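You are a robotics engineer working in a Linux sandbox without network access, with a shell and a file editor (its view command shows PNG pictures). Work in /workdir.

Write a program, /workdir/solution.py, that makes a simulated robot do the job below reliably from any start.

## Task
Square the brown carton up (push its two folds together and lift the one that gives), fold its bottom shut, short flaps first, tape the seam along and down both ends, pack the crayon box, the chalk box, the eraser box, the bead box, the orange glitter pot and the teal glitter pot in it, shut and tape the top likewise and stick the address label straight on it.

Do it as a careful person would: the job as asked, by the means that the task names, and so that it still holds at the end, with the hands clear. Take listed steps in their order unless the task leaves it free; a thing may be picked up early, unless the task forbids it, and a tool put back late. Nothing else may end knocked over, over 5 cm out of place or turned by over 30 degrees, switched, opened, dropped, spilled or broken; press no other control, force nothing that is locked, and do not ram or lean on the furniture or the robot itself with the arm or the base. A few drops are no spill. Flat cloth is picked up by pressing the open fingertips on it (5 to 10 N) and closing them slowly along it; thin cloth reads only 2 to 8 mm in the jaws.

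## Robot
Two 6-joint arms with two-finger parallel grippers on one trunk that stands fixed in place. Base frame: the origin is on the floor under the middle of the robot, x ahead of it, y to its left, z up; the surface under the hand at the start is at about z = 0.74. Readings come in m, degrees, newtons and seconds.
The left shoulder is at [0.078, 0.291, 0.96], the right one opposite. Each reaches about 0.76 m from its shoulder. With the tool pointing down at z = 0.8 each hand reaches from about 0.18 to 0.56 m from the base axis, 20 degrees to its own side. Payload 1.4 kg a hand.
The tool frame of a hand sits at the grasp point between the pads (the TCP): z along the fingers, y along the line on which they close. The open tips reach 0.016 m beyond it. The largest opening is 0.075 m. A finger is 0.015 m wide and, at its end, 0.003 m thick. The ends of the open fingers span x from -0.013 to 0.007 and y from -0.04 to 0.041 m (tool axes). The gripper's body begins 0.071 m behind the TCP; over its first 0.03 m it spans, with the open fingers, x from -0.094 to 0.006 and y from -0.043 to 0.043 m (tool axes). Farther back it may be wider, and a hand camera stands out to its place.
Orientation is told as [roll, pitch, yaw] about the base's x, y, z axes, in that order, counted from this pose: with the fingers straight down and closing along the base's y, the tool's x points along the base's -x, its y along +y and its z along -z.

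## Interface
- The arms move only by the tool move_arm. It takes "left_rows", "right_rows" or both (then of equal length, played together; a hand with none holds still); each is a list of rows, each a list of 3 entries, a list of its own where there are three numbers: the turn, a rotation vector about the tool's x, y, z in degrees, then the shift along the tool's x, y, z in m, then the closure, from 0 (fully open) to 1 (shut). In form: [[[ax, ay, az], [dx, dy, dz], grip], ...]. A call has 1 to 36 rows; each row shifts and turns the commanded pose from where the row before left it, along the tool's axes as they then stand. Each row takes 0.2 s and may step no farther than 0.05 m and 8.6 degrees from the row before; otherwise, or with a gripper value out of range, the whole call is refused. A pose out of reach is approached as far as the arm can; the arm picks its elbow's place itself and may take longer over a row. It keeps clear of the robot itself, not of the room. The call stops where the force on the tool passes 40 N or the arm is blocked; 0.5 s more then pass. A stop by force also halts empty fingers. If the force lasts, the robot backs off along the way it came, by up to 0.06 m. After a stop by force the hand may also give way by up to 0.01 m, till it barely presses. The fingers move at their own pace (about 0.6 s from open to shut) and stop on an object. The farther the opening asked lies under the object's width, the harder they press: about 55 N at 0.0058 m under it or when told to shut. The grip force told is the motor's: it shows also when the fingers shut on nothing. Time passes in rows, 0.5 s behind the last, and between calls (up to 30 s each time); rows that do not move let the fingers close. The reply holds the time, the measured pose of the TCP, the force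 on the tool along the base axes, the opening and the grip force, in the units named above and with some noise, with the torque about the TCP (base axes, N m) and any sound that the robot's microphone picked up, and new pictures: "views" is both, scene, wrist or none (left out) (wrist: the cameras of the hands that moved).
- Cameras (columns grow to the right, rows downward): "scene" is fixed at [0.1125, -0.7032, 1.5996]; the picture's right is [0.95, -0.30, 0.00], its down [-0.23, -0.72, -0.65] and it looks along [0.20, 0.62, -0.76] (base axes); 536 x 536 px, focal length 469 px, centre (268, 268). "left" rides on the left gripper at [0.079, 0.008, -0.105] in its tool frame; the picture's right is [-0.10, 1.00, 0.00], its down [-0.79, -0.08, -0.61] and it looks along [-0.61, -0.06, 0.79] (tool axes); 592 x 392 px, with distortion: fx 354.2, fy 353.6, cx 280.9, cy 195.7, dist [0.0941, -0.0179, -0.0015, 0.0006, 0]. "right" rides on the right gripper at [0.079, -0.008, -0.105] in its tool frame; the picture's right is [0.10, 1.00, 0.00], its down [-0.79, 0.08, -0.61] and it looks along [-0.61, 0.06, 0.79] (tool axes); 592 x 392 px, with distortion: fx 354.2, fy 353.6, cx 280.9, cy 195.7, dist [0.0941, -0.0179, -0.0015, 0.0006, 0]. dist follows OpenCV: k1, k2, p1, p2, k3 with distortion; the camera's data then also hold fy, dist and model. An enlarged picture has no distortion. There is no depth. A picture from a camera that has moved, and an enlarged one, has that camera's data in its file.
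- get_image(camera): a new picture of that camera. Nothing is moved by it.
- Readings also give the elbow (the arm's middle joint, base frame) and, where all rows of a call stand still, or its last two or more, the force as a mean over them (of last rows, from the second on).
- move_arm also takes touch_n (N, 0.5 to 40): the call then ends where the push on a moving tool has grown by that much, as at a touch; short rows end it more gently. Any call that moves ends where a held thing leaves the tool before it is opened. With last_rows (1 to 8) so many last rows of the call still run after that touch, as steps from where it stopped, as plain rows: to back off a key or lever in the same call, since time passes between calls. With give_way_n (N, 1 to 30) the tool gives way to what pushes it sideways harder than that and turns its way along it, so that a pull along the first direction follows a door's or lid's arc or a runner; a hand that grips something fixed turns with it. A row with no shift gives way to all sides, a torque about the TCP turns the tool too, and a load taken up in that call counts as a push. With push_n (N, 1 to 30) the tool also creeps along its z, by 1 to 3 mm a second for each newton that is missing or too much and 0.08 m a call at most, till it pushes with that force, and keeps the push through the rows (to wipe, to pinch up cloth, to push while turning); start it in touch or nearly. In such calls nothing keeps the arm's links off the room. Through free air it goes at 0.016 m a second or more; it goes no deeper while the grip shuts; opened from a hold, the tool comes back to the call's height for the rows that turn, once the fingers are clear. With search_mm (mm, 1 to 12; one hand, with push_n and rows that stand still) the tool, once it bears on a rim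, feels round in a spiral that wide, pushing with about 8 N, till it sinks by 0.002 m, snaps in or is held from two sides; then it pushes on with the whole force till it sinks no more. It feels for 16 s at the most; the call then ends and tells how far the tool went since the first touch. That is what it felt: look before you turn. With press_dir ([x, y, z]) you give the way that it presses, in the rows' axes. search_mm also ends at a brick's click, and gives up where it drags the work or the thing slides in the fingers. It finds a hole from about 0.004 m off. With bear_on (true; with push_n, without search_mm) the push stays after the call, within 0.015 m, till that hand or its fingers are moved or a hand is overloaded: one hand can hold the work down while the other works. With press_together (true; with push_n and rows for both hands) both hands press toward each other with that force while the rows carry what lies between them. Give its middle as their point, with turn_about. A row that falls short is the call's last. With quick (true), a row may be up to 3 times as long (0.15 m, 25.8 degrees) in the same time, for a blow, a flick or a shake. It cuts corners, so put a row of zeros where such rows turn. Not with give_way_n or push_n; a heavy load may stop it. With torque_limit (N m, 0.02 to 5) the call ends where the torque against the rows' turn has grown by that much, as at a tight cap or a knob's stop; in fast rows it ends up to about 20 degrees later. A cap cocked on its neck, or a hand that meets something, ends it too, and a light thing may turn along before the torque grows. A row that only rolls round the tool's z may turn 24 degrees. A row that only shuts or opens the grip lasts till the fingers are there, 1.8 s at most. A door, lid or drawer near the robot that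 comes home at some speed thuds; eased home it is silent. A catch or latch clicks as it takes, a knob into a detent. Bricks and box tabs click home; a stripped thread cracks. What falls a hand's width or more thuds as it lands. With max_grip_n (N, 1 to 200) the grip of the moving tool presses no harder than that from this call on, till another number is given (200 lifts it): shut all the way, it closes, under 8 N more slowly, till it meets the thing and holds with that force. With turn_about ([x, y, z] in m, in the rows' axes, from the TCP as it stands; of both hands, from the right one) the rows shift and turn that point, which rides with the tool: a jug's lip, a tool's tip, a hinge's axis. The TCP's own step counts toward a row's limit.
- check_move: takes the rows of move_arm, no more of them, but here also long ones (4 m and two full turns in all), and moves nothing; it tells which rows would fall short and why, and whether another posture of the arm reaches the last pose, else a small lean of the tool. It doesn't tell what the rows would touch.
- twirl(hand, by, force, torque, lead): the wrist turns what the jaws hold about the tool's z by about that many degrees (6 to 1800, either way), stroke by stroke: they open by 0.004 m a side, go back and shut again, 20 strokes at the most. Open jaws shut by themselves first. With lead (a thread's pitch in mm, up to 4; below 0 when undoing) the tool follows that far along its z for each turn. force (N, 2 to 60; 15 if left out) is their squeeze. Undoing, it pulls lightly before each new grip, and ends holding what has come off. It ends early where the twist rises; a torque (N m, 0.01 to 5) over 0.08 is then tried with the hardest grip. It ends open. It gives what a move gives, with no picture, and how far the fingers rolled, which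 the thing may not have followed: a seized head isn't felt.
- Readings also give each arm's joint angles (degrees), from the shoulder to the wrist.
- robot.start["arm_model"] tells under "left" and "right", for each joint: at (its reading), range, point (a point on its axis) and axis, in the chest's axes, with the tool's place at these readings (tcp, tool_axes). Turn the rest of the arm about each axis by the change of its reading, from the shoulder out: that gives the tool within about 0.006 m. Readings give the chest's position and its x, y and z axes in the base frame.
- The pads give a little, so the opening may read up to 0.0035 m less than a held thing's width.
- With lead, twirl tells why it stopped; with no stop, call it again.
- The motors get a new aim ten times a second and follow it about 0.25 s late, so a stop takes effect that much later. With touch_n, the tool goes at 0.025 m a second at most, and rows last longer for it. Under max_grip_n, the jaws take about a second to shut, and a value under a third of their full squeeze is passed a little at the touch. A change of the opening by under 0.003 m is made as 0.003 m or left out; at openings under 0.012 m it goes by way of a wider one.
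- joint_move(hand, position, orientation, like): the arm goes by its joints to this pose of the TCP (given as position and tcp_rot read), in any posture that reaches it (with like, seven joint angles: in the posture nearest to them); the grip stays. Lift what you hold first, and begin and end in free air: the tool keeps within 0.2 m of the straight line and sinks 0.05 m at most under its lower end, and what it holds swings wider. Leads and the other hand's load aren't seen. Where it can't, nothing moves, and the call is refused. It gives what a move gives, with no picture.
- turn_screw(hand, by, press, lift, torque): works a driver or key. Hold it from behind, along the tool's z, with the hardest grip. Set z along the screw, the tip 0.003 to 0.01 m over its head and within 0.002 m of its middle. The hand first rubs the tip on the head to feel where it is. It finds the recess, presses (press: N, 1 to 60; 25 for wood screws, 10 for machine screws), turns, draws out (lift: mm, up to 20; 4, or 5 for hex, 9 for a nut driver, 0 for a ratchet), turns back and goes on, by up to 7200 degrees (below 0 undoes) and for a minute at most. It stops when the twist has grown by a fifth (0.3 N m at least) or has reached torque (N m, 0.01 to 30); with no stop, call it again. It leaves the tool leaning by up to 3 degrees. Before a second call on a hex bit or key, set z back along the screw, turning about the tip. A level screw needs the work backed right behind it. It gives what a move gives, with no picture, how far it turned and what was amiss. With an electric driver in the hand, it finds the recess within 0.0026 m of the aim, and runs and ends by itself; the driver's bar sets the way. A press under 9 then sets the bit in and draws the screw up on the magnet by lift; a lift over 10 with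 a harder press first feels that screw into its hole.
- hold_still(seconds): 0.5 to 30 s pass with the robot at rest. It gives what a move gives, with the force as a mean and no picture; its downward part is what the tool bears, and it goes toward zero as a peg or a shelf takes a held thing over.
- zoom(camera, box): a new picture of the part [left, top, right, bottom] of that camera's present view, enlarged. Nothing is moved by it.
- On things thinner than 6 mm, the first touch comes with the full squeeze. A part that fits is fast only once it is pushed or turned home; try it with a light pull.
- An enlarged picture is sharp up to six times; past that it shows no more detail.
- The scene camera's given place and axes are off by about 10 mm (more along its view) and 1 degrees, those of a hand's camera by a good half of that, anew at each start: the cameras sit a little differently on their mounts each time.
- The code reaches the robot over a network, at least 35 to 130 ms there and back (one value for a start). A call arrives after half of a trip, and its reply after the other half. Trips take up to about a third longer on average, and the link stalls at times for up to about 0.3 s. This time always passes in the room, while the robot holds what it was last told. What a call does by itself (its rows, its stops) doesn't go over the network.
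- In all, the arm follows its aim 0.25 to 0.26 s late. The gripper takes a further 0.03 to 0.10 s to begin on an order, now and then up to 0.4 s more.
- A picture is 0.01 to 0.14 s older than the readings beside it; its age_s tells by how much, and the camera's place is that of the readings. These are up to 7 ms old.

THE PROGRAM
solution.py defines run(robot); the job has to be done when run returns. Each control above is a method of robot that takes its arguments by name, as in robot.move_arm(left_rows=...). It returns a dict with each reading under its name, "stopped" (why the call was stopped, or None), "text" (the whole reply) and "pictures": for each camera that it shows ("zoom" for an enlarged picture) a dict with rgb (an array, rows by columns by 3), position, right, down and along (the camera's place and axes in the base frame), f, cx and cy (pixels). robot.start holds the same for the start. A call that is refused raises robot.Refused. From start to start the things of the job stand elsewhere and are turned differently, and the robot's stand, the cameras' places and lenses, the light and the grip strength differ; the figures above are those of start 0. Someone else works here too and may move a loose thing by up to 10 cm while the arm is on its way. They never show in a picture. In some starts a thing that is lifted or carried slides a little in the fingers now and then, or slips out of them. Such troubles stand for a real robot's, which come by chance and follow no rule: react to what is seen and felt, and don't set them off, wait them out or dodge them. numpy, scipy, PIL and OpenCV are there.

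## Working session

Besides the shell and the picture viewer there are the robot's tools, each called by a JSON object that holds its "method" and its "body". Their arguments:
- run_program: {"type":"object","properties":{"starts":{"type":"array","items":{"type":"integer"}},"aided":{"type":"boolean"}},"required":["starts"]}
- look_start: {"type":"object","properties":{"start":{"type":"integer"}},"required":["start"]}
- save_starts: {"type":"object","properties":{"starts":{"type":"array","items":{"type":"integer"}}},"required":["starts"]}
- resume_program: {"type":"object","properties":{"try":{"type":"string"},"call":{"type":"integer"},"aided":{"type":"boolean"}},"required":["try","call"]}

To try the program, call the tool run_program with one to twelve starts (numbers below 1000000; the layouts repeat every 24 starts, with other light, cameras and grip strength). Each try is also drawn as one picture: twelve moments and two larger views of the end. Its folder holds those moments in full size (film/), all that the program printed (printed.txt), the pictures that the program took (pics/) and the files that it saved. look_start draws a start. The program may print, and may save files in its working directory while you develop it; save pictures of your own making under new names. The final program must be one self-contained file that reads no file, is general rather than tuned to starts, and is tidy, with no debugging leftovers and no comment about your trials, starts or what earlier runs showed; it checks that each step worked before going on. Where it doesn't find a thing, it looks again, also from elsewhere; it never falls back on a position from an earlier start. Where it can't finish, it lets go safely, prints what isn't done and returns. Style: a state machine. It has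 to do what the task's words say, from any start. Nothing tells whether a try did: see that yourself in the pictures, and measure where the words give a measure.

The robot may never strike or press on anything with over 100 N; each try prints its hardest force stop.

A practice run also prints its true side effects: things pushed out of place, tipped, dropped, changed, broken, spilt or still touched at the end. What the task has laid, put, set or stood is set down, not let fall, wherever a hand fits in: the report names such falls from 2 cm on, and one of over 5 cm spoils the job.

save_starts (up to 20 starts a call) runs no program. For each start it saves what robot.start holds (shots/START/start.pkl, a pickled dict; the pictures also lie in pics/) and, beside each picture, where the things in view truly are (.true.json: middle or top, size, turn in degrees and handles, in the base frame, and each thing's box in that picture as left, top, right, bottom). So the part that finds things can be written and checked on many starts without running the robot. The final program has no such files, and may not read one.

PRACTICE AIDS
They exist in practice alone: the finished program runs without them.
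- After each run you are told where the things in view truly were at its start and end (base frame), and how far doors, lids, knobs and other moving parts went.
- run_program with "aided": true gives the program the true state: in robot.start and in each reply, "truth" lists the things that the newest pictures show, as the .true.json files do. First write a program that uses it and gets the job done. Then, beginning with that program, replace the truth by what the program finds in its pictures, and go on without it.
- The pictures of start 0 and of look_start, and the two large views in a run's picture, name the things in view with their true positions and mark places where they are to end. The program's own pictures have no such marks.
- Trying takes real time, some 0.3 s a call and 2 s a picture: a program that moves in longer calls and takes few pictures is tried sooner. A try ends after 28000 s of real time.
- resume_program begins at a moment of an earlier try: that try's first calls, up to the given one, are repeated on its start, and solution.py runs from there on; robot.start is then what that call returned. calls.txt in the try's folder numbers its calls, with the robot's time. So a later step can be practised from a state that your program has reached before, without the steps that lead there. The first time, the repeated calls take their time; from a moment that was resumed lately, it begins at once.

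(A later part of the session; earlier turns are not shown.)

```bash
cd /workdir && cat > dev/ends.py <<'EOF'
import sys,glob,os
from PIL import Image, ImageDraw
run=sys.argv[1]; ds=sorted(glob.glob('runs/%s_start*'%run))
W=Image.new('RGB',(6*268,(len(ds)+2)//3*268)); d=ImageDraw.Draw(W)
for k,x in enumerate(ds):
    fs=sorted(glob.glob(x+'/film/*.png'))
    for j,f in enumerate((fs[0],fs[-1])):
        im=Image.open(f).convert('RGB'); w,h=im.size
        W.paste(im.crop((int(.28*w),int(.26*h),w,int(.98*h))).resize((268,268),Image.LANCZOS),((k%3*2+j)*268,k//3*268))
    d.text((k%3*536+3,k//3*268+2),x.split('start')[1],fill=(255,255,0))
W.save('tmp/ends.png')
EOF
python3 dev/ends.py 162; cat src/f_carton.py src/g2_flaps.py
```

```text
# ---------------------------------------------------------------- the opened carton

LONG, SHORT, FLAP, SKIN = .2135, .1535, .075, .0018
NEAR, FAR, RIGHT, LEFT = range(4)
HINGE_HEIGHT = (.0425, .0425, .0465, .0465)
HALF_WIDTH = (SHORT / 2, SHORT / 2, LONG / 2, LONG / 2)
SLIT = .0035
END, WALL = LONG / 2 + SKIN, SHORT / 2 + SKIN


class Carton(namedtuple("Carton", "pose corner upper lower")):
    """The carton about its middle: x along the long walls, z toward the flaps being worked on.

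    `corner` is the angle between its walls. `upper` and `lower` hold the angles of the flaps at the
    two ends (0 open, 90 shut), named as they stand for taping: the short ones NEAR and FAR, then
    the long ones RIGHT and LEFT."""

    def hinge(self, side, end=1):
        """A flap's hinge: x points into the carton, z along the open flap."""
        across = SHORT / 2 * vec(cos(self.corner), sin(self.corner), 0)
        place, yaw = [(-LONG / 2 * X, self.corner - 90), (LONG / 2 * X, self.corner + 90),
                      (-across, 90), (across, -90)][side]
        turn = rot(Z, yaw) if end > 0 else rot(Z, yaw) @ rot(X, 180)
        return self.pose @ Pose(place + end * HINGE_HEIGHT[side] * Z, turn)

    def flap_frame(self, side, end=1, angle=None):
        angle = (self.upper if end > 0 else self.lower)[side] if angle is None else angle
        return self.hinge(side, end) @ Pose(np.zeros(3), rot(Y, angle))

    def flap(self, side, end=1, angle=None):
        half = HALF_WIDTH[side] - SLIT
        return block(self.flap_frame(side, end, angle), (-SKIN, -half, 0), (SKIN, half, FLAP))

    def flaps_up(self, but):
        """The upper flaps that still stand, but for one."""
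        return [self.flap(side) for side in range(4) if side != but and self.upper[side] < 80]

    def wall(self, side):
        half = HALF_WIDTH[side]
        return block(self.hinge(side), (-SKIN, -half, -2 * HINGE_HEIGHT[side]), (SKIN, half, 0))

    @property
    def walls(self):
        return [self.wall(side) for side in range(4)]

    @property
    def panels(self):
        return self.walls + [self.flap(side, end) for end in (1, -1) for side in range(4)]

    @property
    def hull(self):
        """The smallest box along its own axes that holds it."""
        points = self.pose.local(np.vstack([corners_of(panel) for panel in self.panels]))
        return block(self.pose, points.min(0), points.max(0))

    def on_flap(self, side, angle, radius=.055, along=0.0):
        """Where a fingertip is when it bears on the outside of an upper flap."""
        return self.flap_frame(side, 1, angle) @ vec(-.004, along, radius)

    def folded(self, sides, angle):
        return self._replace(upper=tuple(angle if side in sides else was for side, was in enumerate(self.upper)))


OPEN, SHUT = (0.0,) * 4, (90.0,) * 4


def standing(x, y, yaw, corner=90.0, upper=OPEN, lower=OPEN):
    """The carton standing on its lower flaps, open or shut."""
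    height = HINGE_HEIGHT[LEFT] + (FLAP if lower == OPEN else SKIN)
    return Carton(level(x, y, TABLE + height, yaw), corner, upper, lower)


# ---------------------------------------------------------------- folding flaps
#
# The empty carton is so light that a push from the side tips or drags it. So a flap is either pinched
# and turned, or pressed from above with the slanted edge of the shut fingers (the claw).

Key = namedtuple("Key", "angle lean width radius centred aside", defaults=(False, 0.0))
TOE, BALL, ARCH, HEEL = vec((-.0105, 0, .016), (-.025, 0, -.012), (-.064, 0, -.043), (-.091, 0, -.052))
SPAN = .07, -62, 1
STANCES = [(y / 1000, skew, swing) for y in range(-20, 21, 5) for skew in range(0, 25, 3) for swing in range(-15, 11, 5)]


def astride(carton, side, hold, key):
    """The tool pose whose outer fingertip lies on a flap at the key's angle, or whose jaws are centred on it.

    A hold is the place along the hinge, the hand's skew along the hinge and which way round it is."""
    along, skew, flip = hold
    R = carton.flap_frame(side, 1, key.lean).R
    point = carton.flap_frame(side, 1, key.angle) @ vec(-SKIN, along + key.aside, key.radius)
    return tip_at(point + R[:, 0] * (SKIN if key.centred else max(key.width / 2, SKIN)),
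                  R @ axes(vec(0, sin(skew), -cos(skew)), y=flip * X))


def holds(low, high):
    return [(along / 100, skew, flip) for along in range(low, high + 1) for skew in range(-64, 65, 4) for flip in (1, -1)]


def clear_of(angle, width=.045):
    return Key(angle, angle, width, .09, True)


def pinch_keys(start, *angles, radius=.045):
    return [clear_of(start), Key(start, start, .045, radius, True)] + [Key(a, a, 0, radius) for a in angles]


def best_hold(body, hand, side, keys, cartons, options, partners=(None,)):
    """The hold with the most room for all keys, and its poses. The last carton and partner go on to the end."""
    cartons, partners = (list(given) + [given[-1]] * len(keys) for given in (cartons, partners))
    rooms = np.transpose([body.ease(hand, stack([astride(carton, side, hold, key) for hold in options]),
                                    [TABLE_TOP] + carton.flaps_up(side), width=key.width, partner=partner)
                          for key, carton, partner in zip(keys, cartons, partners)])
    best = np.argmin(crowding(rooms) + [.2 * abs(skew) + 200 * abs(along) for along, skew, _ in options])
    log("  hold", hand, "NFRL"[side], options[best], ints(rooms[best]))
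    return options[best], [astride(carton, side, options[best], key) for key, carton in zip(keys, cartons)]


def claw(carton, side, stance, angle, radius, part, tilt):
    """The tool pose that lays a part of the claw on a short flap, the toe toward the near end."""
    y, skew, swing = stance
    point = carton.flap_frame(side, 1, angle) @ vec(-SKIN, 0, radius) + y * carton.pose.R[:, 1]
    skew = skew + 170 * max(point[2] - carton.hinge(side).p[2], 0) + .25 * (40 - tilt)
    R = carton.pose.R @ rot(Z, swing) @ rot(X, skew) @ pointing(180, tilt, 180)
    return Pose(point - R @ part, R)


def far_keys(start, *ends):
    return ([(start, FLAP + .02, ARCH, 40)] + [(a, FLAP, ARCH, 40) for a in np.linspace(start, max(68, start + 6), 4)]
            + [(angle, radius, HEEL, 40) for angle, radius in ends])


def near_keys(start):
    return ([(start, FLAP + .02, BALL, 30)] + [(a, FLAP, BALL, 30) for a in np.linspace(start, max(45, start + 6), 4)]
            + [(max(62, start + 12), .05, TOE, 30), (74, .052, TOE, 27), (83, .052, TOE, 24)])


def best_stance(body, carton, side, keys, obstacles, liking=lambda stance: 0):
    ways = [[claw(carton, side, stance, *key) for key in keys] for stance in STANCES]
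    rooms = body.ease("right", stack([pose for way in ways for pose in way]), obstacles, width=0).reshape(len(ways), -1)
    best = np.argmin(crowding(rooms) + [liking(o) + .5 * o[1] + .3 * abs(o[2]) for o in STANCES])
    log("  stance", "NF"[side], STANCES[best], ints(rooms[best]))
    return STANCES[best], ways[best]


def press_flap(body, carton, side, keys, way):
    """Lead the claw from above a short flap down onto it, mostly downward so that the table holds the carton."""
    def force(angle, radius, part, _):
        lean = np.interp(angle, (60, 92), (13, 5)) if part is TOE else np.clip(90 - angle, 0, 15)
        size = (.003 * angle + .06) / radius if part is TOE else min(3 / sin(max(angle, 0) + lean), 7)
        return size * (sin(lean) * carton.hinge(side).R[:, 0] - cos(lean) * Z)

    body.right.presses_at = (BALL + 2 * TOE) / 3 if side == NEAR else ARCH
    body.approach("right", way[0], 1, 0)
    body.move(right=way[1], speed=.06)
    body.bear("right", [(pose, force(*key)) for pose, key in zip(way[2:], keys[2:])], vec(.15, .15, 1))


def lean_far_flap(body, carton, shapes=()):
    """Pinch the far flap and lean it in.

    With shapes, the left hand pinches the left flap, and both hands first lead the tube through these."""
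    count, cartons = len(shapes), [carton, carton, *shapes]
    keys = pinch_keys(carton.upper[FAR], *[0] * count, 25, 55) + [Key(28, 28, .045, .045, True), clear_of(28)]
    _, right = best_hold(body, "right", FAR, keys, cartons, holds(-4, 4))
    body.approach("right", right[0], closure(.045), 0)
    body.move(right=[right[1], 1, 1, 1, 1], speed=.08)
    if shapes:
        partners = body.right.angles(stack([right[1], *right[1:]]))
        keys = pinch_keys(carton.upper[LEFT], *[0] * (count + 3), radius=.057) + [clear_of(0)]
        _, left = best_hold(body, "left", LEFT, keys, cartons, holds(-9, -5), partners)
        body.approach("left", left[0], closure(.045), 0)
        body.move(left=[left[1], 1, 1, 1, 1], speed=.08); dbg("both")
        body.move(left[2:2 + count], right[2:2 + count], speed=.06, spin=20); dbg("squared")
    body.move(right=[(right[-4], -1.5 * Z), right[-3], (right[-2], FREE)] + [closure(.045)] * 3 + [right[-1]], speed=.08, spin=30)
    if shapes:
        body.move(left=[closure(.045)] * 3 + [left[-1]], speed=.08)


def truing_shapes(carton, goal):
    """The tube on its way to the goal: sheared beyond square, the more the more it has sprung back, and then square."""
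    beyond = np.clip(90 + 2.2 * (90 - carton.corner), 60, 126)
    opening = [goal._replace(pose=carton.pose.toward(goal.pose, part), corner=carton.corner + part * (90 - carton.corner))
               for part in (1 / 3, 2 / 3)]
    return opening + [goal._replace(pose=goal.pose.turned(rot(Z, .7 * (90 - corner)), goal.pose.p), corner=corner)
                      for corner in (90, (90 + beyond) / 2, beyond, (90 + beyond) / 2, 90)]


def crease_far_flap(body, carton):
    """Bend the far flap so far in that it stays between the long ones and keeps the tube square."""
    keys = far_keys(carton.upper[FAR], (90, .05), (108, .05))
    stance, way = best_stance(body, carton, FAR, keys, carton.flaps_up(FAR))
    press_flap(body, carton, FAR, keys, way)
    body.move(right=[(claw(carton, FAR, stance, 75, .05, HEEL, 40), FREE), way[2], way[0]], speed=.1)


def spanning(carton, start):
    """Poses and forces of open jaws that press the right flap down from this angle and end on both long flaps."""
    keys = (start - 10, .06, 0), (start + 8, .06, 2), (start / 2 + 45, .058, 4), (78, .054, 4), (90, .05, 4)
    return [(astride(carton, RIGHT, SPAN, Key(angle, 0, .07, radius)), force * carton.flap_frame(RIGHT, 1, angle).R[:, 0])
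            for angle, radius, force in keys]


def hold_shut(body, eyes, carton):
    """Press the right flap down and hold both long flaps with the left hand's open jaws."""
    for _ in range(3):
        body.approach("left", spanning(carton, 30)[0][0].shifted(.025 * Z), closure(.07), 0)
        carton = eyes.glance(carton, "left", bend=(0, 0, 10, 0))
        if carton.upper[RIGHT] < 15:
            break
        way = spanning(carton, np.clip(carton.upper[RIGHT], 20, 45))
        body.move(left=[*way, -14 * Z], speed=.06); dbg("both")
        if norm(body.left.lag) < .02 and body.left.lag[2] < .012:
            body.things["carton"] = carton._replace(upper=SHUT)
            return body.things["carton"]
        body.move(left=[(pose, FREE) for pose, _ in way[::-2]] + [way[0][0].shifted(.025 * Z)], speed=.1)
    raise Trouble("the last flap does not go down")


class Folding:
    """The plan for shutting the upper flaps, and its steps."""

    def __init__(self, body, eyes, carton):
        self.body, self.eyes, self.carton = body, eyes, carton
        longs = [carton.flap(LEFT), carton.flap(RIGHT)]
        self.foot_keys = far_keys(min(carton.upper[FAR], 56), (90, .046), (96, .045), (97, .052))
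        stance, self.foot = best_stance(body, carton, FAR, self.foot_keys, longs, lambda o: 4000 * o[0] - 2 * o[2])
        self.lift = [claw(carton, FAR, stance, *key, 40)
                     for key in ((80, .05, HEEL), (45, FLAP, ARCH), (25, FLAP + .035, ARCH))]
        self.toe_keys = near_keys(min(carton.upper[NEAR], 50))
        _, self.toe = best_stance(body, carton, NEAR, self.toe_keys, longs, lambda o: 4000 * o[0])
        q = body.right.angles(stack([self.toe[-1], self.foot[-1], self.lift[-1]]))

        start = min(carton.upper[LEFT], 52)
        pinned, away = (75, Key(75, 75, .02, .05, True, -.035)) if carton.lower == OPEN else (69, clear_of(69, .02))
        keys = pinch_keys(start, *np.maximum((15, 33, 52, pinned), start)) + [away]
        hold, self.turn = best_hold(body, "left", LEFT, keys, [self.shut(NEAR, FAR)], holds(-9, -7), q[[0, 1, 1, 1, 2]])
        self.fork = [astride(carton, LEFT, (along,) + hold[1:], Key(0, 0, .035, radius, True))
                     for along, radius in ((-.078, .05), (-.07, .012), (-.068, -.006))]

        self.lean = self.leaning()
        span, body.right.presses_at = [pose for pose, _ in spanning(carton, 30)], TIP
        pin = [carton.on_flap(LEFT, angle, radius, .06) for angle, radius in ((pinned, .051), (90, .044))]
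        partners = body.left.angles(stack([*self.turn[5:], *self.lean[::2], self.lean[1].turned(rot(Z, 9), pin[1]),
                                           span[0].shifted(.025 * Z), span[0], span[-1]]))
        R = body.attitude("right", [pin[0] + .03 * Z, *pin], [carton.flap(RIGHT, 1, angle) for angle in (0, 20, 40, 52, 64)],
                          [[carton.flap(LEFT, 1, angle)] for angle in (pinned - 9, pinned - 5, 90)], partners, 30, -13 * Z)
        self.pin, self.pinned = [tip_at(point, R) for point in pin], pinned

    def shut(self, *sides):
        return self.carton.folded(sides, 90)

    def leaning(self, partner=None):
        """The left hand's poses for leaning the right flap in."""
        start = min(self.carton.upper[RIGHT], 45)
        keys = pinch_keys(start, *np.maximum((20, 45, 68), start)) + [Key(38, 38, .03, .045, True), clear_of(38)]
        options = [(along, skew, 1) for along in (.08, .09) for skew in range(-72, -55, 4)]
        return best_hold(self.body, "left", RIGHT, keys, [self.shut(NEAR, FAR, LEFT)], options, [partner])[1]

    def follow(self, guess, **doubt):
        """See where the carton has slid to, and take the plan along."""
        pose = self.eyes.glance(guess, "left", **doubt).pose
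        shift, self.carton = pose @ self.carton.pose.inverse(), self.carton._replace(pose=pose)
        for poses in (self.foot, self.lift, self.turn, self.fork, self.lean, self.pin):
            poses[:] = [shift @ pose for pose in poses]

    def short_flaps(self):
        """The right claw folds the near flap, a left finger takes it over, and the claw then stands on both."""
        body = self.body
        press_flap(body, self.carton, NEAR, self.toe_keys, self.toe); dbg("near")
        body.things["carton"] = self.shut(NEAR)
        body.approach("left", self.turn[0], closure(.035), 0)
        self.follow(self.shut(NEAR), bend=(10, 0, 0, 4))
        body.move([self.fork[0], (self.fork[1], -1 * Z), (self.fork[2], -5 * Z)], speed=.06); dbg("fork")
        body.move(right=[(self.toe[-2].shifted(.012 * Z), FREE), self.toe[3]], speed=.1); dbg("off")
        press_flap(body, self.carton, FAR, self.foot_keys[:-1], self.foot[:-1]); dbg("toe")
        body.right.presses_at = (TOE + HEEL) / 2
        body.move((self.turn[1], FREE), (self.foot[-1], -5 * Z), speed=.08); dbg("foot")
        if body.right.lag[2] > .014:
            raise Trouble("the short flaps do not go down")
        self.follow(self.shut(NEAR, FAR), bend=(0, 0, 0, 4))

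    def set_pin(self):
        """Press a right fingertip on the left flap, anew if the soft arm strays; give the shift that makes up for that."""
        body, trim = self.body, np.zeros(3)
        body.right.presses_at = TIP
        body.approach("right", self.pin[0].shifted(.03 * Z), 1, 0)
        for again in (True, True, False):
            body.move(right=(self.pin[0].shifted(trim), -6 * Z), speed=.06); arms("pin", ["right"])
            astray = (body.right.tip - self.pin[0] @ TIP) * vec(1, 1, 0)
            if abs(astray @ self.carton.pose.R[:, 1]) < .005 or not again:
                return trim
            trim = trim - astray
            body.move(right=(self.pin[0].shifted(trim + .025 * Z), FREE), speed=.08)

    def left_flap(self):
        """The left hand turns the left flap over the short ones, and a right fingertip pins it."""
        body, footed = self.body, self.body.right.force.any()
        if not footed:
            body.approach("left", self.turn[0], closure(.035), 0)
        body.move(left=[self.turn[1], 1, 1, 1, 1, self.turn[2], (self.turn[3], -4 * Z)], speed=.05, spin=25)
        if not body.left.pinching:
            raise Trouble("the left flap is not between the jaws")
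        if footed:
            body.move(right=[(pose, FREE) for pose in self.lift], speed=.08, spin=25)
        body.bear("left", [(pose, -6 * Z) for pose in self.turn[4:6]], vec(.5, .5, 1)); dbg("68")
        if norm(body.left.lag) > .018 or not body.left.pinching:
            raise Trouble("the left flap does not turn")
        self.follow(self.shut(NEAR, FAR).folded([LEFT], self.pinned), bend=(0, 0, 0, 4))
        trim = self.set_pin(); dbg("on")
        body.move(left=[(closure(.02), FREE)] * 2 + [self.turn[6], drawn_back(self.turn[6], .02)], speed=.08); dbg("out")
        body.move(right=(self.pin[1].shifted(trim), -6 * Z), speed=.04); arms("flat")
        body.move(right=-13 * Z); dbg("pinned")
        body.things["carton"] = self.shut(NEAR, FAR, LEFT)
        if abs(body.right.lag[2]) > .012:
            raise Trouble("the left flap does not go down")

    def right_flap(self):
        """The left hand leans the right flap in, presses it down and holds both long flaps with its open jaws."""
        body = self.body
        body.approach("left", self.lean[0].shifted(.015 * Z), closure(.045), 0)
        self.follow(self.shut(NEAR, FAR, LEFT), bend=(0, 0, 5, 0))
        if norm(body.right.tip - self.pin[1] @ TIP) > .028:
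            raise Trouble("the left flap has slipped from under the finger")
        lean = self.leaning(body.right.q)
        body.move(left=[*lean[:2], 1, 1, 1, 1, *lean[2:6], *[closure(.045)] * 3, lean[6]], speed=.08, spin=30); dbg("leaned")
        body.things["carton"] = self.shut(NEAR, FAR, LEFT).folded([RIGHT], 32)
        carton = hold_shut(body, self.eyes, body.things["carton"])
        body.move(right=[FREE, body.right.aimed.shifted(.04 * Z)], speed=.1)
        return carton
```

View /workdir/tmp/ends.png

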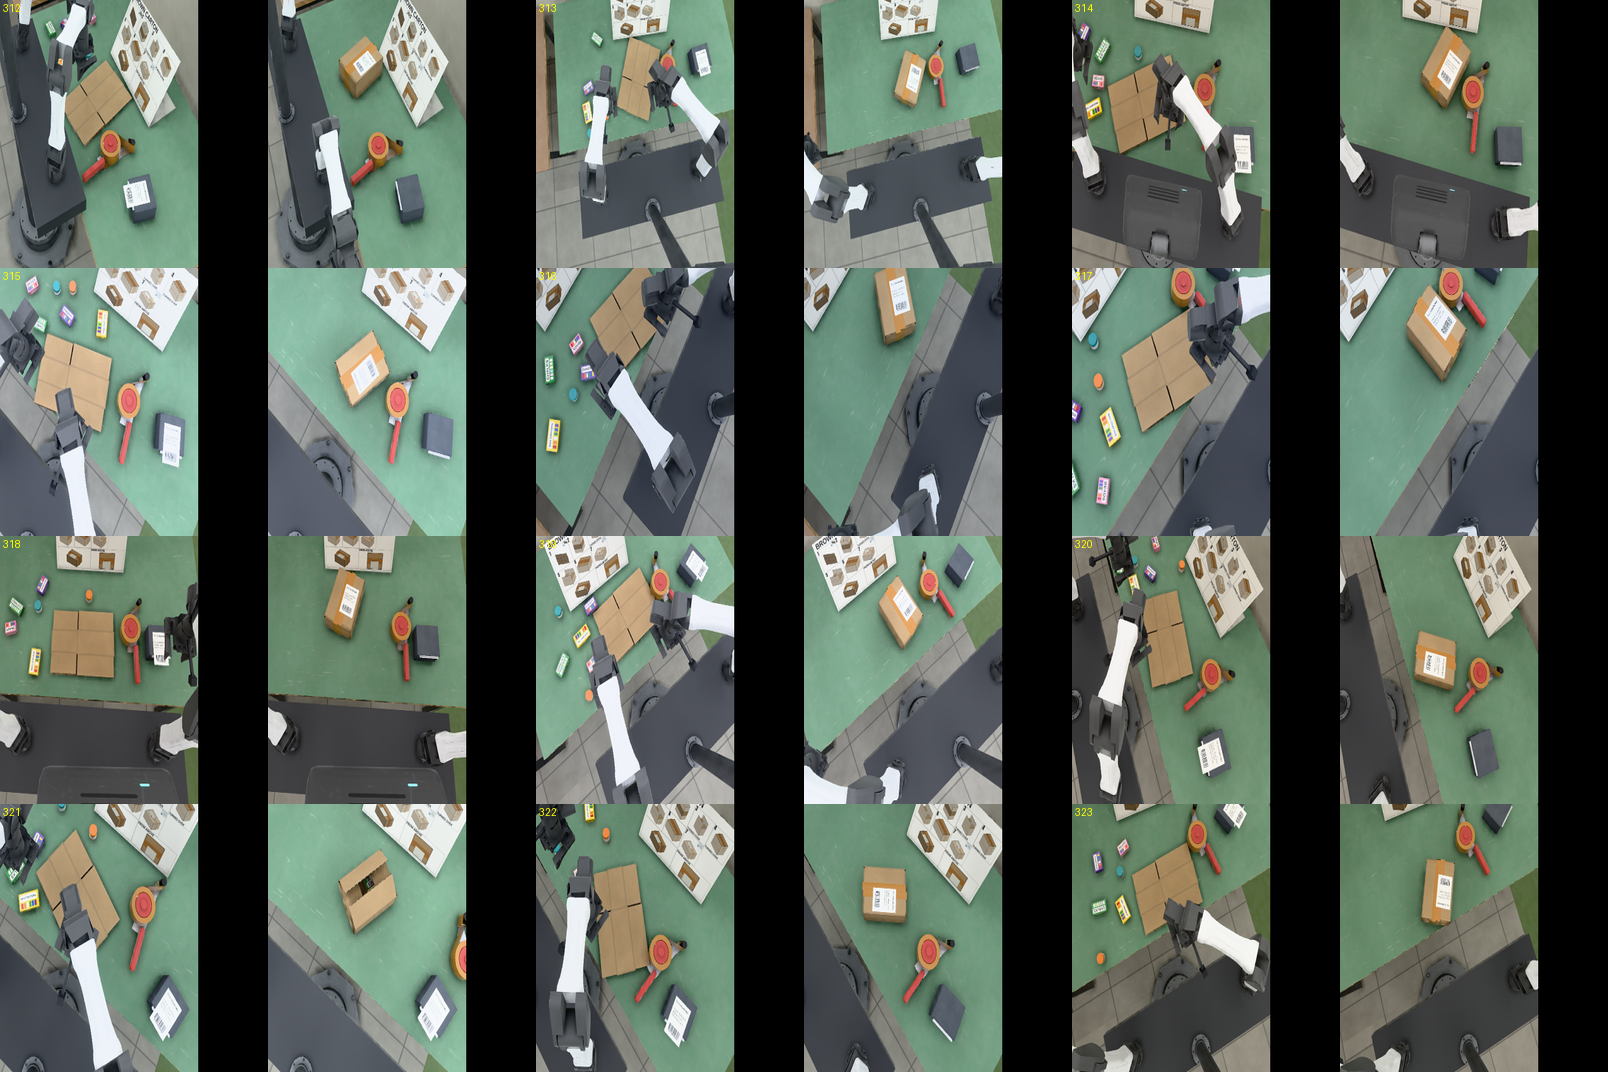

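```bash
cd /workdir && cat dev/off.py; ls runs/158_start26[58]/ck_*_tape.pkl; cd dev; cat > t230.py <<'EOF'
exec(open('off.py').read())
import glob
for f in sorted(glob.glob('../runs/158_start2[67]*/ck_*[0-9]_tape.pkl'))[:8]:
    job = load_job(f); b = job.body; C = b.things['carton']; a = b.left
    out = []
    for up in (SHUT, OPEN, (70., 70., 25., 45.)):
        b.things['carton'] = C._replace(upper=up)
        w = b.way_out('left', a.aim); r = b.route('left', w[-1], a.angles(b.parks['left']))
        q = np.vstack([np.linspace(x, y, 30) for x, y in zip(r, r[1:])])
        out.append('%s clr %d' % (ints(1000 * (a.pose_at(w[-1]) @ TIP - a.aimed @ TIP) @ C.pose.R), 1000 * b.clearance('left', q, C._replace(upper=(70., 70., 30., 45.)).panels).min()))
    print(f[8:30], ints(1000 * C.pose.local(a.tip)), *out, sep=' | ')
EOF
python3 t230.py 2>&1 | tail -20
```

```text
import sys,json,glob,pickle; sys.path.insert(0,'/workdir/tmp')
from lib import *
np.set_printoptions(precision=3, suppress=True, linewidth=200)
class FakeRobot:
    def __init__(s,n=12): s.start=pickle.load(open('/workdir/shots/%d/start.pkl'%n,'rb'))
def fake_body():
    b=Body(FakeRobot())
    for h,a in b.arms.items(): a.q=a.aim=a.angles(b.parks[h])
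    return b
def truth(n):
    T={}
    for f in sorted(glob.glob('/workdir/shots/%d/pics/*.true.json'%n)):
        j=json.load(open(f))
        for t in (j['things'] if isinstance(j,dict) else j): T[t['name']]=t
    return T
def log(*a): print(*a)
def ints(v): return '(' + ','.join('%d' % round(x) for x in v) + ')'
import lib; lib.log=log
def why(b,h,poses,obstacles=(),width=None):
    out=[]
    for P in poses:
        q=b.arms[h].angles(P); m,r=b.arms[h].balls(q[None],width); s='j%s:%.0f'%(ints(q),room_in_joints(q))
        if len(obstacles):
            d=np.array([distance_to(o,m[0])-r for o in obstacles]); k=np.unravel_index(d.argmin(),d.shape); s+=' o%d b%d %.0f'%(k[0],k[1],1000*d.min())
        out.append(s)
    print('   ',' | '.join(out))
lib.ints=ints; lib.dbg=lib.arms=lambda *a,**k: None
EDGE={0:.18,1:.25,2:.20,3:.26,4:.33,5:.31,6:.30,7:.29,8:.27,9:.26,10:.27,11:.34,12:.24,13:.20,14:.30,15:.31,16:.22,17:.38,18:.31,19:.19,20:.30,21:.30,22:.2,23:.21}
def work_spot_of(n):
    x=float(np.clip(.47,EDGE[n]+.125,max(EDGE[n]+.30,.45))); return x,-.05-.5*max(x-.47,0),-38
def flat_truth(T):
    if 'brown carton' in T: t=T['brown carton']; return level(*t['centre'][:2],TABLE,t['yaw'])@level(.0732,0,0,0)
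    t=T['brown carton back wall']; return level(*t['centre'][:2],TABLE,heading(t['axis'])+90)@level(-.0765,0,0,0)
import zlib
def _unpack(o):
    if isinstance(o, dict): return {k: _unpack(v) for k, v in o.items()}
    if isinstance(o, list): return [_unpack(v) for v in o]
    if isinstance(o, tuple):
        if o[0] == '__nt__': return getattr(lib,o[1])(*_unpack(o[2]))
        if o[0] == '__t__': return tuple(_unpack(o[1]))
        x = object.__new__(getattr(lib,o[1])); x.__dict__.update(_unpack(o[2])); return x
    return o
def load_job(path):
    calls, packed, truth = pickle.loads(zlib.decompress(open(glob.glob('/workdir/runs/'+path+'*')[0],'rb').read()))
    job=_unpack(packed); b=job.eyes.body=job.body; b.left,b.right=b.arms['left'],b.arms['right']; b.parks={h:b.parking(h) for h in HANDS}; return job
runs/158_start265/ck_0322_tape.pkl
runs/158_start265/ck_0390_check_tape.pkl
runs/158_start265/ck_0825_tape.pkl
runs/158_start265/ck_0892_check_tape.pkl
runs/158_start268/ck_0323_tape.pkl
runs/158_start268/ck_0394_check_tape.pkl
runs/158_start268/ck_0775_tape.pkl
runs/158_start268/ck_0843_check_tape.pkl
runs/158_start268/ck_0902_tape.pkl
runs/158_start268/ck_0980_check_tape.pkl
158_start265/ck_0322_t | (-64,3,56) | (1,-1,27) clr -8 | (-66,5,37) clr 32 | (-72,-58,45) clr 38
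158_start265/ck_0825_t | (-67,2,54) | (-5,0,27) clr -9 | (-66,-1,30) clr 31 | (-66,10,35) clr 30
158_start266/ck_0285_t | (-65,0,55) | (-5,1,28) clr -9 | (-67,0,35) clr 34 | (-67,-47,13) clr 31
158_start266/ck_0779_t | (-64,3,56) | (-8,0,28) clr -9 | (-69,-2,38) clr 35 | (-66,-29,17) clr 20
158_start267/ck_0270_t | (-62,7,59) | (-1,0,26) clr -9 | (-66,0,13) clr 29 | (-73,15,22) clr 38
158_start267/ck_0786_t | (-63,6,60) | (-6,-1,26) clr -9 | (22,13,103) clr 42 | (-64,0,43) clr 24
158_start268/ck_0323_t | (-64,5,57) | (-11,-1,27) clr -9 | (-86,-3,19) clr 39 | (-62,-50,22) clr 28
158_start268/ck_0775_t | (-66,4,55) | (-1,-1,27) clr -9 | (-68,12,27) clr 32 | (-64,-5,40) clr 30
```

```bash
cd /workdir && sed -n 1,110p src/c_cam.py; cd dev; cat > t231.py <<'EOF'
exec(open('off.py').read())
from PIL import Image
def cam(f):
    d = json.load(open('../runs/162_start321/pics/%s.json' % f)); d['rgb'] = np.array(Image.open('../runs/162_start321/pics/%s.png' % f).convert('RGB')); c = Camera(d)
    g = colour_gains(c, TABLE_MIDDLE)
    if g is not None: c.rgb = c.rgb * g.astype(np.float32)
    return c
T = table_top(cam('000_scene')); print(T)
for f in ('934_right', '1138_right', '1166_right'):
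    for conf in (True, False):
        c = cam(f); c = c.confine(T) if conf else c
        fit = spot(c, LOOKS['gun']); print(f, conf, fit.found and (fit.found.p, round(fit.found.yaw)), np.round(fit[1:], 2))
EOF
python3 t231.py
```

```text
# ---------------------------------------------------------------- pictures

TABLE_GREEN = vec(115, 150, 122)
TABLE_MIDDLE = vec((.39, -.45), (.72, -.45), (.72, .5), (.39, .5))


class Camera:
    """A picture with the pose and the lens of the camera that took it."""

    def __init__(self, picture):
        self.rgb = np.asarray(picture["rgb"], np.float32)
        turn = np.column_stack([picture["right"], picture["down"], picture["along"]])
        self.pose = Pose(np.array(picture["position"], float), Rotation.from_matrix(turn).as_matrix())
        self.f = vec(picture["f"], picture.get("fy", picture["f"]))
        self.c = vec(picture["cx"], picture["cy"]) - 0.5
        self.dist = np.array(picture.get("dist", np.zeros(5)), float)
        self.clear = np.ones(self.rgb.shape[:2], np.uint8)

    def placed(self, pose):
        other = object.__new__(Camera)
        other.__dict__.update(self.__dict__, pose=pose)
        return other

    def bend(self, n):
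        k1, k2, p1, p2, k3 = self.dist
        x, y = n[..., 0], n[..., 1]
        r2 = np.minimum(x * x + y * y, 2.0)
        k = 1 + r2 * (k1 + r2 * (k2 + r2 * k3))
        return np.stack([x * k + 2 * p1 * x * y + p2 * (r2 + 2 * x * x),
                         y * k + p1 * (r2 + 2 * y * y) + 2 * p2 * x * y], -1)

    def project(self, points):
        local = self.pose.local(points)
        return self.bend(local[..., :2] / np.maximum(local[..., 2:], 1e-3)) * self.f + self.c

    def rays(self, pixels):
        goal = (np.asarray(pixels, float) - self.c) / self.f
        n = goal.copy()
        for _ in range(6):
            n += goal - self.bend(n)
        return np.concatenate([n, np.ones_like(n[..., :1])], -1) @ self.pose.R.T

    def at_height(self, pixels, z):
        d = self.rays(pixels)
        return self.pose.p + d * ((z - self.pose.p[2]) / d[..., 2:])

    def shows(self, pixels, border=2):
        rows, columns = self.rgb.shape[:2]
        u, v = pixels[..., 0], pixels[..., 1]
        return (u > border) & (u < columns - 1 - border) & (v > border) & (v < rows - 1 - border)

    def sample(self, pixels, image=None):
        image = np.asarray(self.rgb if image is None else image, np.float32)
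        grid = np.clip(pixels, -1e4, 1e4).astype(np.float32)
        flat = grid.ndim == 2
        grid = grid[None] if flat else grid
        values = cv2.remap(image, grid[..., 0], grid[..., 1], cv2.INTER_LINEAR,
                           borderMode=cv2.BORDER_REPLICATE)
        return values[0] if flat else values

    def smooth(self, sigma=0.7):
        return cv2.GaussianBlur(self.rgb, (0, 0), sigma)

    def hide(self, middles, radii):
        """Mark what these balls cover as unseen."""
        depths = self.pose.local(middles)[:, 2]
        for pixel, depth, radius in zip(self.project(middles), depths, radii):
            if depth > radius + .025:
                cv2.circle(self.clear, (int(pixel[0]), int(pixel[1])), int(self.f[0] * radius / depth), 0, -1)

    def within(self, corners):
        """Which pixels look into an outline on the table."""
        rows, columns = self.clear.shape
        pixels = np.stack(np.meshgrid(np.arange(1.5, columns, 4), np.arange(1.5, rows, 4)), -1)
        within = (inside(corners, self.at_height(pixels, TABLE)) > 0) & (self.rays(pixels)[..., 2] < 0)
        return cv2.resize(within.astype(np.uint8), (columns, rows), interpolation=cv2.INTER_NEAREST) > 0

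    def confine(self, corners):
        """Mark what lies beyond an outline on the table as unseen."""
        self.clear &= self.within(corners)
        return self

    def colours(self, points):
        """The colours at points, and which of them are seen."""
        pixels = self.project(points)
        seen = self.shows(pixels) & (self.pose.local(points)[..., 2] > .02) & (self.sample(pixels, self.clear) > .5)
        return self.sample(pixels, self.smooth(.6)), seen


def hsv(rgb):
    """Hue in degrees, saturation from 0 to 1 and value from 0 to 255."""
    pixels = np.asarray(rgb, np.float32)
    converted = cv2.cvtColor(pixels.reshape(1, -1, 3), cv2.COLOR_RGB2HSV).reshape(pixels.shape)
    return converted[..., 0], converted[..., 1], converted[..., 2]


def coloured(rgb, hues, saturations, values=(0, 999)):
    h, s, v = hsv(rgb)
    return (((h - hues[0]) % 360 <= hues[1] - hues[0]) & (s >= saturations[0]) & (s <= saturations[1])
            & (v >= values[0]) & (v <= values[1]))


def is_table(rgb):
    return coloured(rgb, (100, 170), (.11, .45), (35, 999))


def is_board(rgb):
    return coloured(rgb, (20, 46), (.25, .56), (110, 999))

[[ 0.245 -0.54 ]
 [ 0.966 -0.54 ]
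 [ 0.966  0.7  ]
 [ 0.245  0.7  ]]
934_right True (array([ 0.52 , -0.493,  0.74 ]), 63) [0.64 1.07 0.48]
934_right False (array([ 0.561, -0.468,  0.74 ]), 149) [0.43 0.77 1.  ]
1138_right True (array([ 0.521, -0.493,  0.74 ]), 66) [0.65 1.07 0.48]
1138_right False (array([ 0.559, -0.469,  0.74 ]), 147) [0.43 0.77 1.  ]
1166_right True (array([ 0.527, -0.494,  0.74 ]), 75) [0.63 1.06 0.5 ]
1166_right False (array([ 0.56 , -0.469,  0.74 ]), 148) [0.42 0.75 1.  ]
```

```bash
cd /workdir && cat > /tmp/e.py <<'EOF'
exec(open('dev/ed.py').read())
sub('c_cam', '''    def within(self, corners):
        """Which pixels look into an outline on the table."""''', '''    def within(self, corners, margin=0.0):
        """Which pixels look into an outline on the table, or into a margin round it."""''')
sub('c_cam', 'self.at_height(pixels, TABLE)) > 0) &', 'self.at_height(pixels, TABLE)) > -margin) &')
sub('c_cam', 'def confine(self, corners):', 'def confine(self, corners, margin):')
sub('c_cam', 'self.clear &= self.within(corners)', 'self.clear &= self.within(corners, margin)')
sub('g7_see', '''(("left", .45, .35), ("right", .45, -.35), ("left", .6, .15), ("right", .6, -.1), ("left", .35, .1))''',
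    '''[vec(x, y, TABLE) for x, y in ((.45, .35), (.45, -.35), (.6, .15), (.6, -.1), (.35, .1))]''')
sub('g7_see', '''    def overviews(self):
        """Pictures of the table: from the scene camera, and then from hands that are free to look round."""''',
'''    def overviews(self, likely=(), margin=0.0):
        """Pictures of the table: from the scene camera, and then from hands that are free to look round.

        They begin at the likely spots, and never look quite the same way twice, because their fingers hide things."""''')
sub('g7_see', '''        yield camera.confine(body.table)
        for hand, x, y in self.LOOKOUTS:
            if hand in body.idle:
                camera = body.view(hand, vec(x, y, TABLE), .4)
                body.park(hand)
                yield camera.confine(body.table)

    def seek(self, *names):
        """Look for things all over the table; give the names of those that were not found."""
        missing = list(names)
        for camera in self.overviews():''', '''        yield camera.confine(body.table, margin)
        for target in [*likely, *self.LOOKOUTS]:
            hand = "left" if target[1] > 0 else "right"
            if hand in body.idle:
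                camera = body.view(hand, target + body.random.uniform(-1, 1, 3) * vec(.04, .04, 0), .4)
                body.park(hand)
                yield camera.confine(body.table, margin)

    def seek(self, *names, **where):
        """Look for things all over the table; give the names of those that were not found."""
        missing = list(names)
        for camera in self.overviews(**where):''')
sub('g7_see', '''    def find(self, name):
        if self.seek(name):''', '''    def find(self, name):
        """Find a thing again, first where it last lay. The gun's handle may stick out over the table's edge."""
        if self.seek(name, likely=[self.places[name].p], margin=.12 * (name == "gun")):''')
sub('g7_see', 'def seek(self, *names, **where):', 'def seek(self, *names, **hints):')
sub('g7_see', 'self.overviews(**where)', 'self.overviews(**hints)')
sub('h_job', '''        """Put down what is held, stop pressing, and draw the hands back."""''',
 '''        """Put down what is held, stop pressing, and draw the hands back, clear of flaps that may spring up."""''')
sub('h_job', '''max_grip_n=200)
        for hand in HANDS:
            body.leave(hand)''', '''max_grip_n=200)
        if self.state == "review":
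            body.things["carton"] = body.things["carton"]._replace(upper=OPEN)
        for hand in HANDS:
            body.leave(hand)''')
sub('h_job', '''    def review(self):
''', '''    def review(self):
        if "gun" not in self.body.things:
            self.eyes.find("gun")
''')
sub('g5_pack', '''    body.move(left=pose, speed=.06)
    body.settle("left", tries=1)
    body.shut''', '''    body.move(left=pose, speed=.03)
    body.settle("left", tries=1)
    body.shut''')
sub('g3_tape', 'body.move(right=pose, speed=.05)', 'body.move(right=pose, speed=.03)')
EOF
python3 /tmp/e.py; grep -n "confine\|overviews\|\.within(" src/*.py | cut -c1-140
for s in 308 309; do cat runs/160_start$s/printed.txt; done; python3 dev/mont.py tmp/m.png 6 .3 runs/160_start308/film/0[5-9]* runs/160_start308/film/10* runs/160_start309/film/0[5-9]* runs/160_start309/film/10*; for s in 308 309; do ls runs/160_start$s/pics | grep zoom.png | sort -n | awk -F_ '$1>200{printf "%s ", $1}'; echo; done
```

```text
src/c_cam.py:79:    def confine(self, corners, margin):
src/c_cam.py:81:        self.clear &= self.within(corners, margin)
src/c_cam.py:114:    table = coloured(camera.rgb, (98, 178), (.13, .4), (70, 999)) & camera.within(corners)
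src/g7_see.py:316:    def overviews(self, likely=(), margin=0.0):
src/g7_see.py:325:        yield camera.confine(body.table, margin)
src/g7_see.py:331:                yield camera.confine(body.table, margin)
src/g7_see.py:336:        for camera in self.overviews(**hints):
src/g7_see.py:377:        for camera in () if flat else self.overviews():
turn: the carton cannot be slid
tape: the right arm cannot reach
The carton is packed, taped and labelled.
fold: the right arm cannot reach
The carton is packed, taped and labelled.
207 223 235 253 269 275 291 299 316 373 374 383 420 442 454 485 500 517 521 527 554 557 563 590 593 599 626 629 635 662 665 671 698 701 705 732 741 758 774 780 795 801 818 832 859 873 888 897 914 919 935 988 989 998 1019 1031 1032 1052 1053 1054 1073 1074 
204 208 223 234 251 265 283 299 306 322 329 337 365 380 401 413 420 435 440 457 511 512 522 559 580 592 598 624 628 632 658 661 666 691 694 699 725 728 734 761 764 770 793 799 825 833 848 862 868 880 887 904 959 960 970 989 991 1012 1024 1025 1047 1048 1049 
```

View /workdir/tmp/m.png

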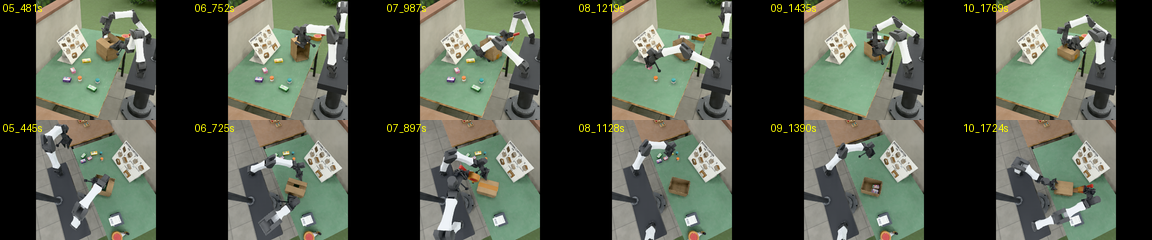

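```bash
cd /workdir && A=runs/160_start308/pics; B=runs/160_start309/pics; python3 dev/mont.py tmp/m.png 6 .42 $A/{420,442,454,485,500,517,801,818,832}_zoom.png $B/{322,329,337}_zoom.png
```

```text
(no output)
```

View /workdir/tmp/m.png

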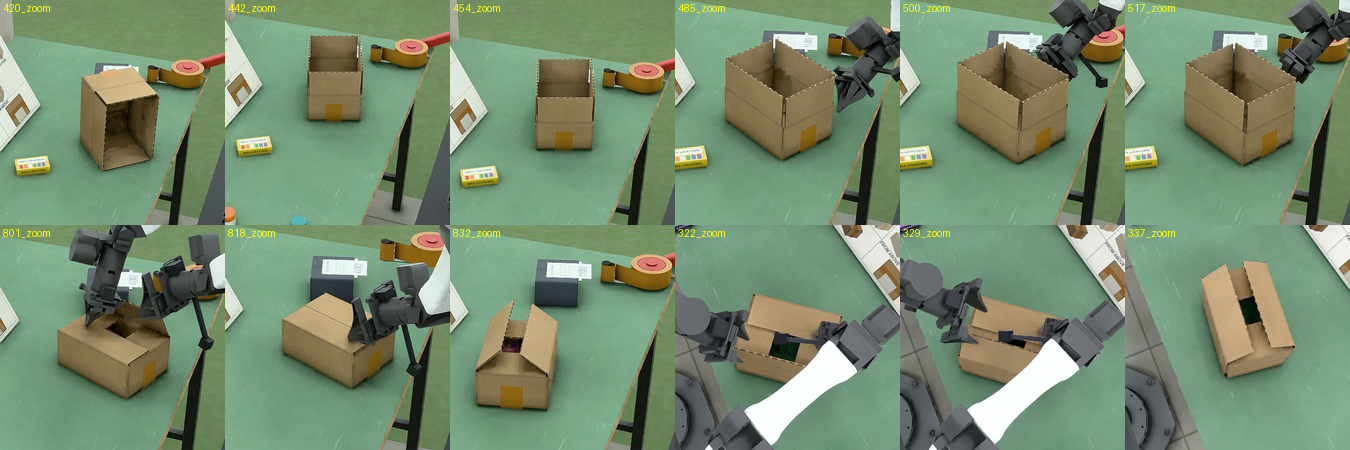

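```bash
cd /workdir && cat src/g4_turn.py; cat src/*.py > tmp/lib.py; cd dev; cat > t232.py <<'EOF'
exec(open('off.py').read())
lib.log = lambda *a: None
for d in sorted(glob.glob('../runs/158_start*')):
    fs = sorted(glob.glob(d + '/ck_*_turn.pkl'))
    if len(fs) < 3: continue
    job = load_job(fs[1][8:]); b = job.body; a = b.right; lying = load_job(fs[2][8:]).body.things['carton']
    up = standing(*job.work.pose.p[:2], job.work.pose.yaw, lower=SHUT); S = StandingUp(b, 'right', FAR, lying, up)
    a.aim = a.q = a.angles(S.after(S.option)); a.width = .04; out = []
    for thing in (lying, up):
        b.things['carton'] = thing; cl = []
        for k in range(4):
            w = b.way_out('right', a.aim); r = list(w) + b.route('right', w[-1], a.angles(b.parks['right']))
            q = np.vstack([np.linspace(x, y, 20) for x, y in zip(r, r[1:])]); cl.append(1000 * b.clearance('right', q, up.panels).min())
        out.append('%s clr %s' % (ints(1000 * (a.pose_at(w[-1]) @ TIP - a.aimed @ TIP) @ up.pose.R), ints(cl)))
    print(d[8:], S.option[:4], round(S.room), *out, sep=' | ')
EOF
python3 t232.py 2>&1 | tail -20; cd ..; grep -a -A12 "stand (" runs/158_*/log.txt | grep -a "stood\|carton (" | grep -a "78[0-9])" | cut -c1-170 | head -30
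```

```text
# ---------------------------------------------------------------- tipping the carton over

AXLE = vec(-.06, 0, -.008)


def postures(carton):
    """The carton with its bottom taped: on its open flaps, on its end and on its bottom."""
    x, y, yaw = *carton.pose.p[:2], heading(carton.pose.R[:, 1]) - 90
    on_end = level(x, y, TABLE + END, yaw) @ Pose(np.zeros(3), rot(Y, -90))
    return standing(x, y, yaw, upper=SHUT), Carton(on_end, 90.0, OPEN, SHUT), standing(x, y, yaw, lower=SHUT)


def tip_over(body, carton):
    """Two fingertips on the long walls make an axle. Lifted by it the carton swings onto its end."""
    ground = level(*carton.pose.p[:2], TABLE, carton.pose.yaw)
    inward, start = ground.R[:, 1], ground.local(carton.pose @ AXLE)
    top = vec(-.015, 0, np.linalg.norm(carton.pose.local(corners_of(carton.hull))[:, ::2] - AXLE[::2], axis=1).max() + .035)
    end = vec(0, 0, LONG / 2 - AXLE[0] + .002)
    axles = ground @ np.vstack([np.linspace(start, top, 9), np.linspace(top, end, 6)])
    sweep = block(ground, (-.3, -WALL, 0), (.2, WALL, .3))
    ways, keys = {}, [0, 8, 9, 14]
    for hand in HANDS:
        points = axles + SIDE[hand] * (WALL + .001) * inward
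        rooms = body.rooms(hand, points[keys], [TABLE_TOP] + body.surroundings, [[sweep]] * len(keys))
        turning = Slerp(keys, Rotation.from_matrix(smoothest(rooms - 6)))
        ways[hand] = [tip_at(point, turning(k).as_matrix()) for k, point in enumerate(points)]
        body.approach(hand, ways[hand][0].shifted(.022 * SIDE[hand] * inward), 1, 0)
    body.move(ways["left"][0], ways["right"][0], speed=.04)
    body.clamp(ways["left"], ways["right"], 12)
    body.move(*([FREE, body.arms[hand].aimed.shifted(.025 * SIDE[hand] * inward)] for hand in HANDS), speed=.06)
158_start265 | (15, -10, 1, -60) | -3 | (-3,0,62) clr (37,37,31,35) | (3,3,55) clr (27,37,33,37)
158_start266 | (15, 0, 1, -45) | 22 | (0,0,0) clr (15,15,15,15) | (0,-3,15) clr (22,22,22,22)
158_start267 | (15, 0, 1, -30) | 14 | (26,-4,47) clr (17,17,17,17) | (0,0,19) clr (17,17,17,17)
158_start268 | (15, 0, 1, -45) | 20 | (10,-6,11) clr (22,22,22,22) | (1,-5,15) clr (22,22,22,22)
158_start272 | (15, 0, 1, -30) | 12 | (37,-32,58) clr (16,13,15,17) | (3,-1,21) clr (17,17,17,17)
158_start273 | (15, 0, 1, -45) | 15 | (0,-3,15) clr (22,22,22,22) | (0,-3,15) clr (22,22,22,22)
158_start274 | (15, 0, 1, -30) | 10 | (38,-13,22) clr (17,17,14,15) | (-1,-4,19) clr (17,17,17,17)
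158_start275 | (15, 0, 1, -45) | 18 | (8,10,7) clr (22,22,22,22) | (0,-3,15) clr (22,22,22,22)
158_start278 | (15, 0, 1, -45) | 22 | (14,-10,21) clr (22,22,19,22) | (-1,-1,15) clr (22,22,22,22)
158_start281 | (15, 0, 1, -45) | 21 | (26,-6,32) clr (22,18,22,22) | (0,0,15) clr (22,22,22,22)
158_start282 | (15, 0, 1, -30) | 13 | (55,-23,66) clr (17,17,17,17) | (0,-1,19) clr (17,17,17,17)
runs/158_start275/log.txt-#522 stood r (102,15,76) e(-1,-6,-2) r1 f(0,1,0) w2 T(473,-52,789) -37  Kb:90 Lb:90 Kw:91 Lw:89 in (476,-53,750) 142.0
```

```bash
cd /workdir && cat > /tmp/e.py <<'EOF'
exec(open('dev/ed.py').read())
sub('h_job', '''        body.park(*HANDS)
        return "turn"''', '''        body.things["carton"] = self.carton
        body.park(*HANDS)
        return "turn"''')
EOF
python3 /tmp/e.py
cat > dev/y7.py <<'EOF'
SNAPS = False
def experiment(job, body):
    drive(job, ('tape',), 6)
    def tape():
        del job.tape, body.things['gun']
        raise Trouble('test: gun forgotten')
    job.__class__ = type('Job', (Job,), {})
    once = job.__class__
    def fake(self):
        del once.tape, body.things['gun']
        raise Trouble('test: gun forgotten')
    once.tape = fake
    drive(job, ('turn',), 6)
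EOF
bash dev/b.sh dev/y7.py
```

```text
(no output)
```

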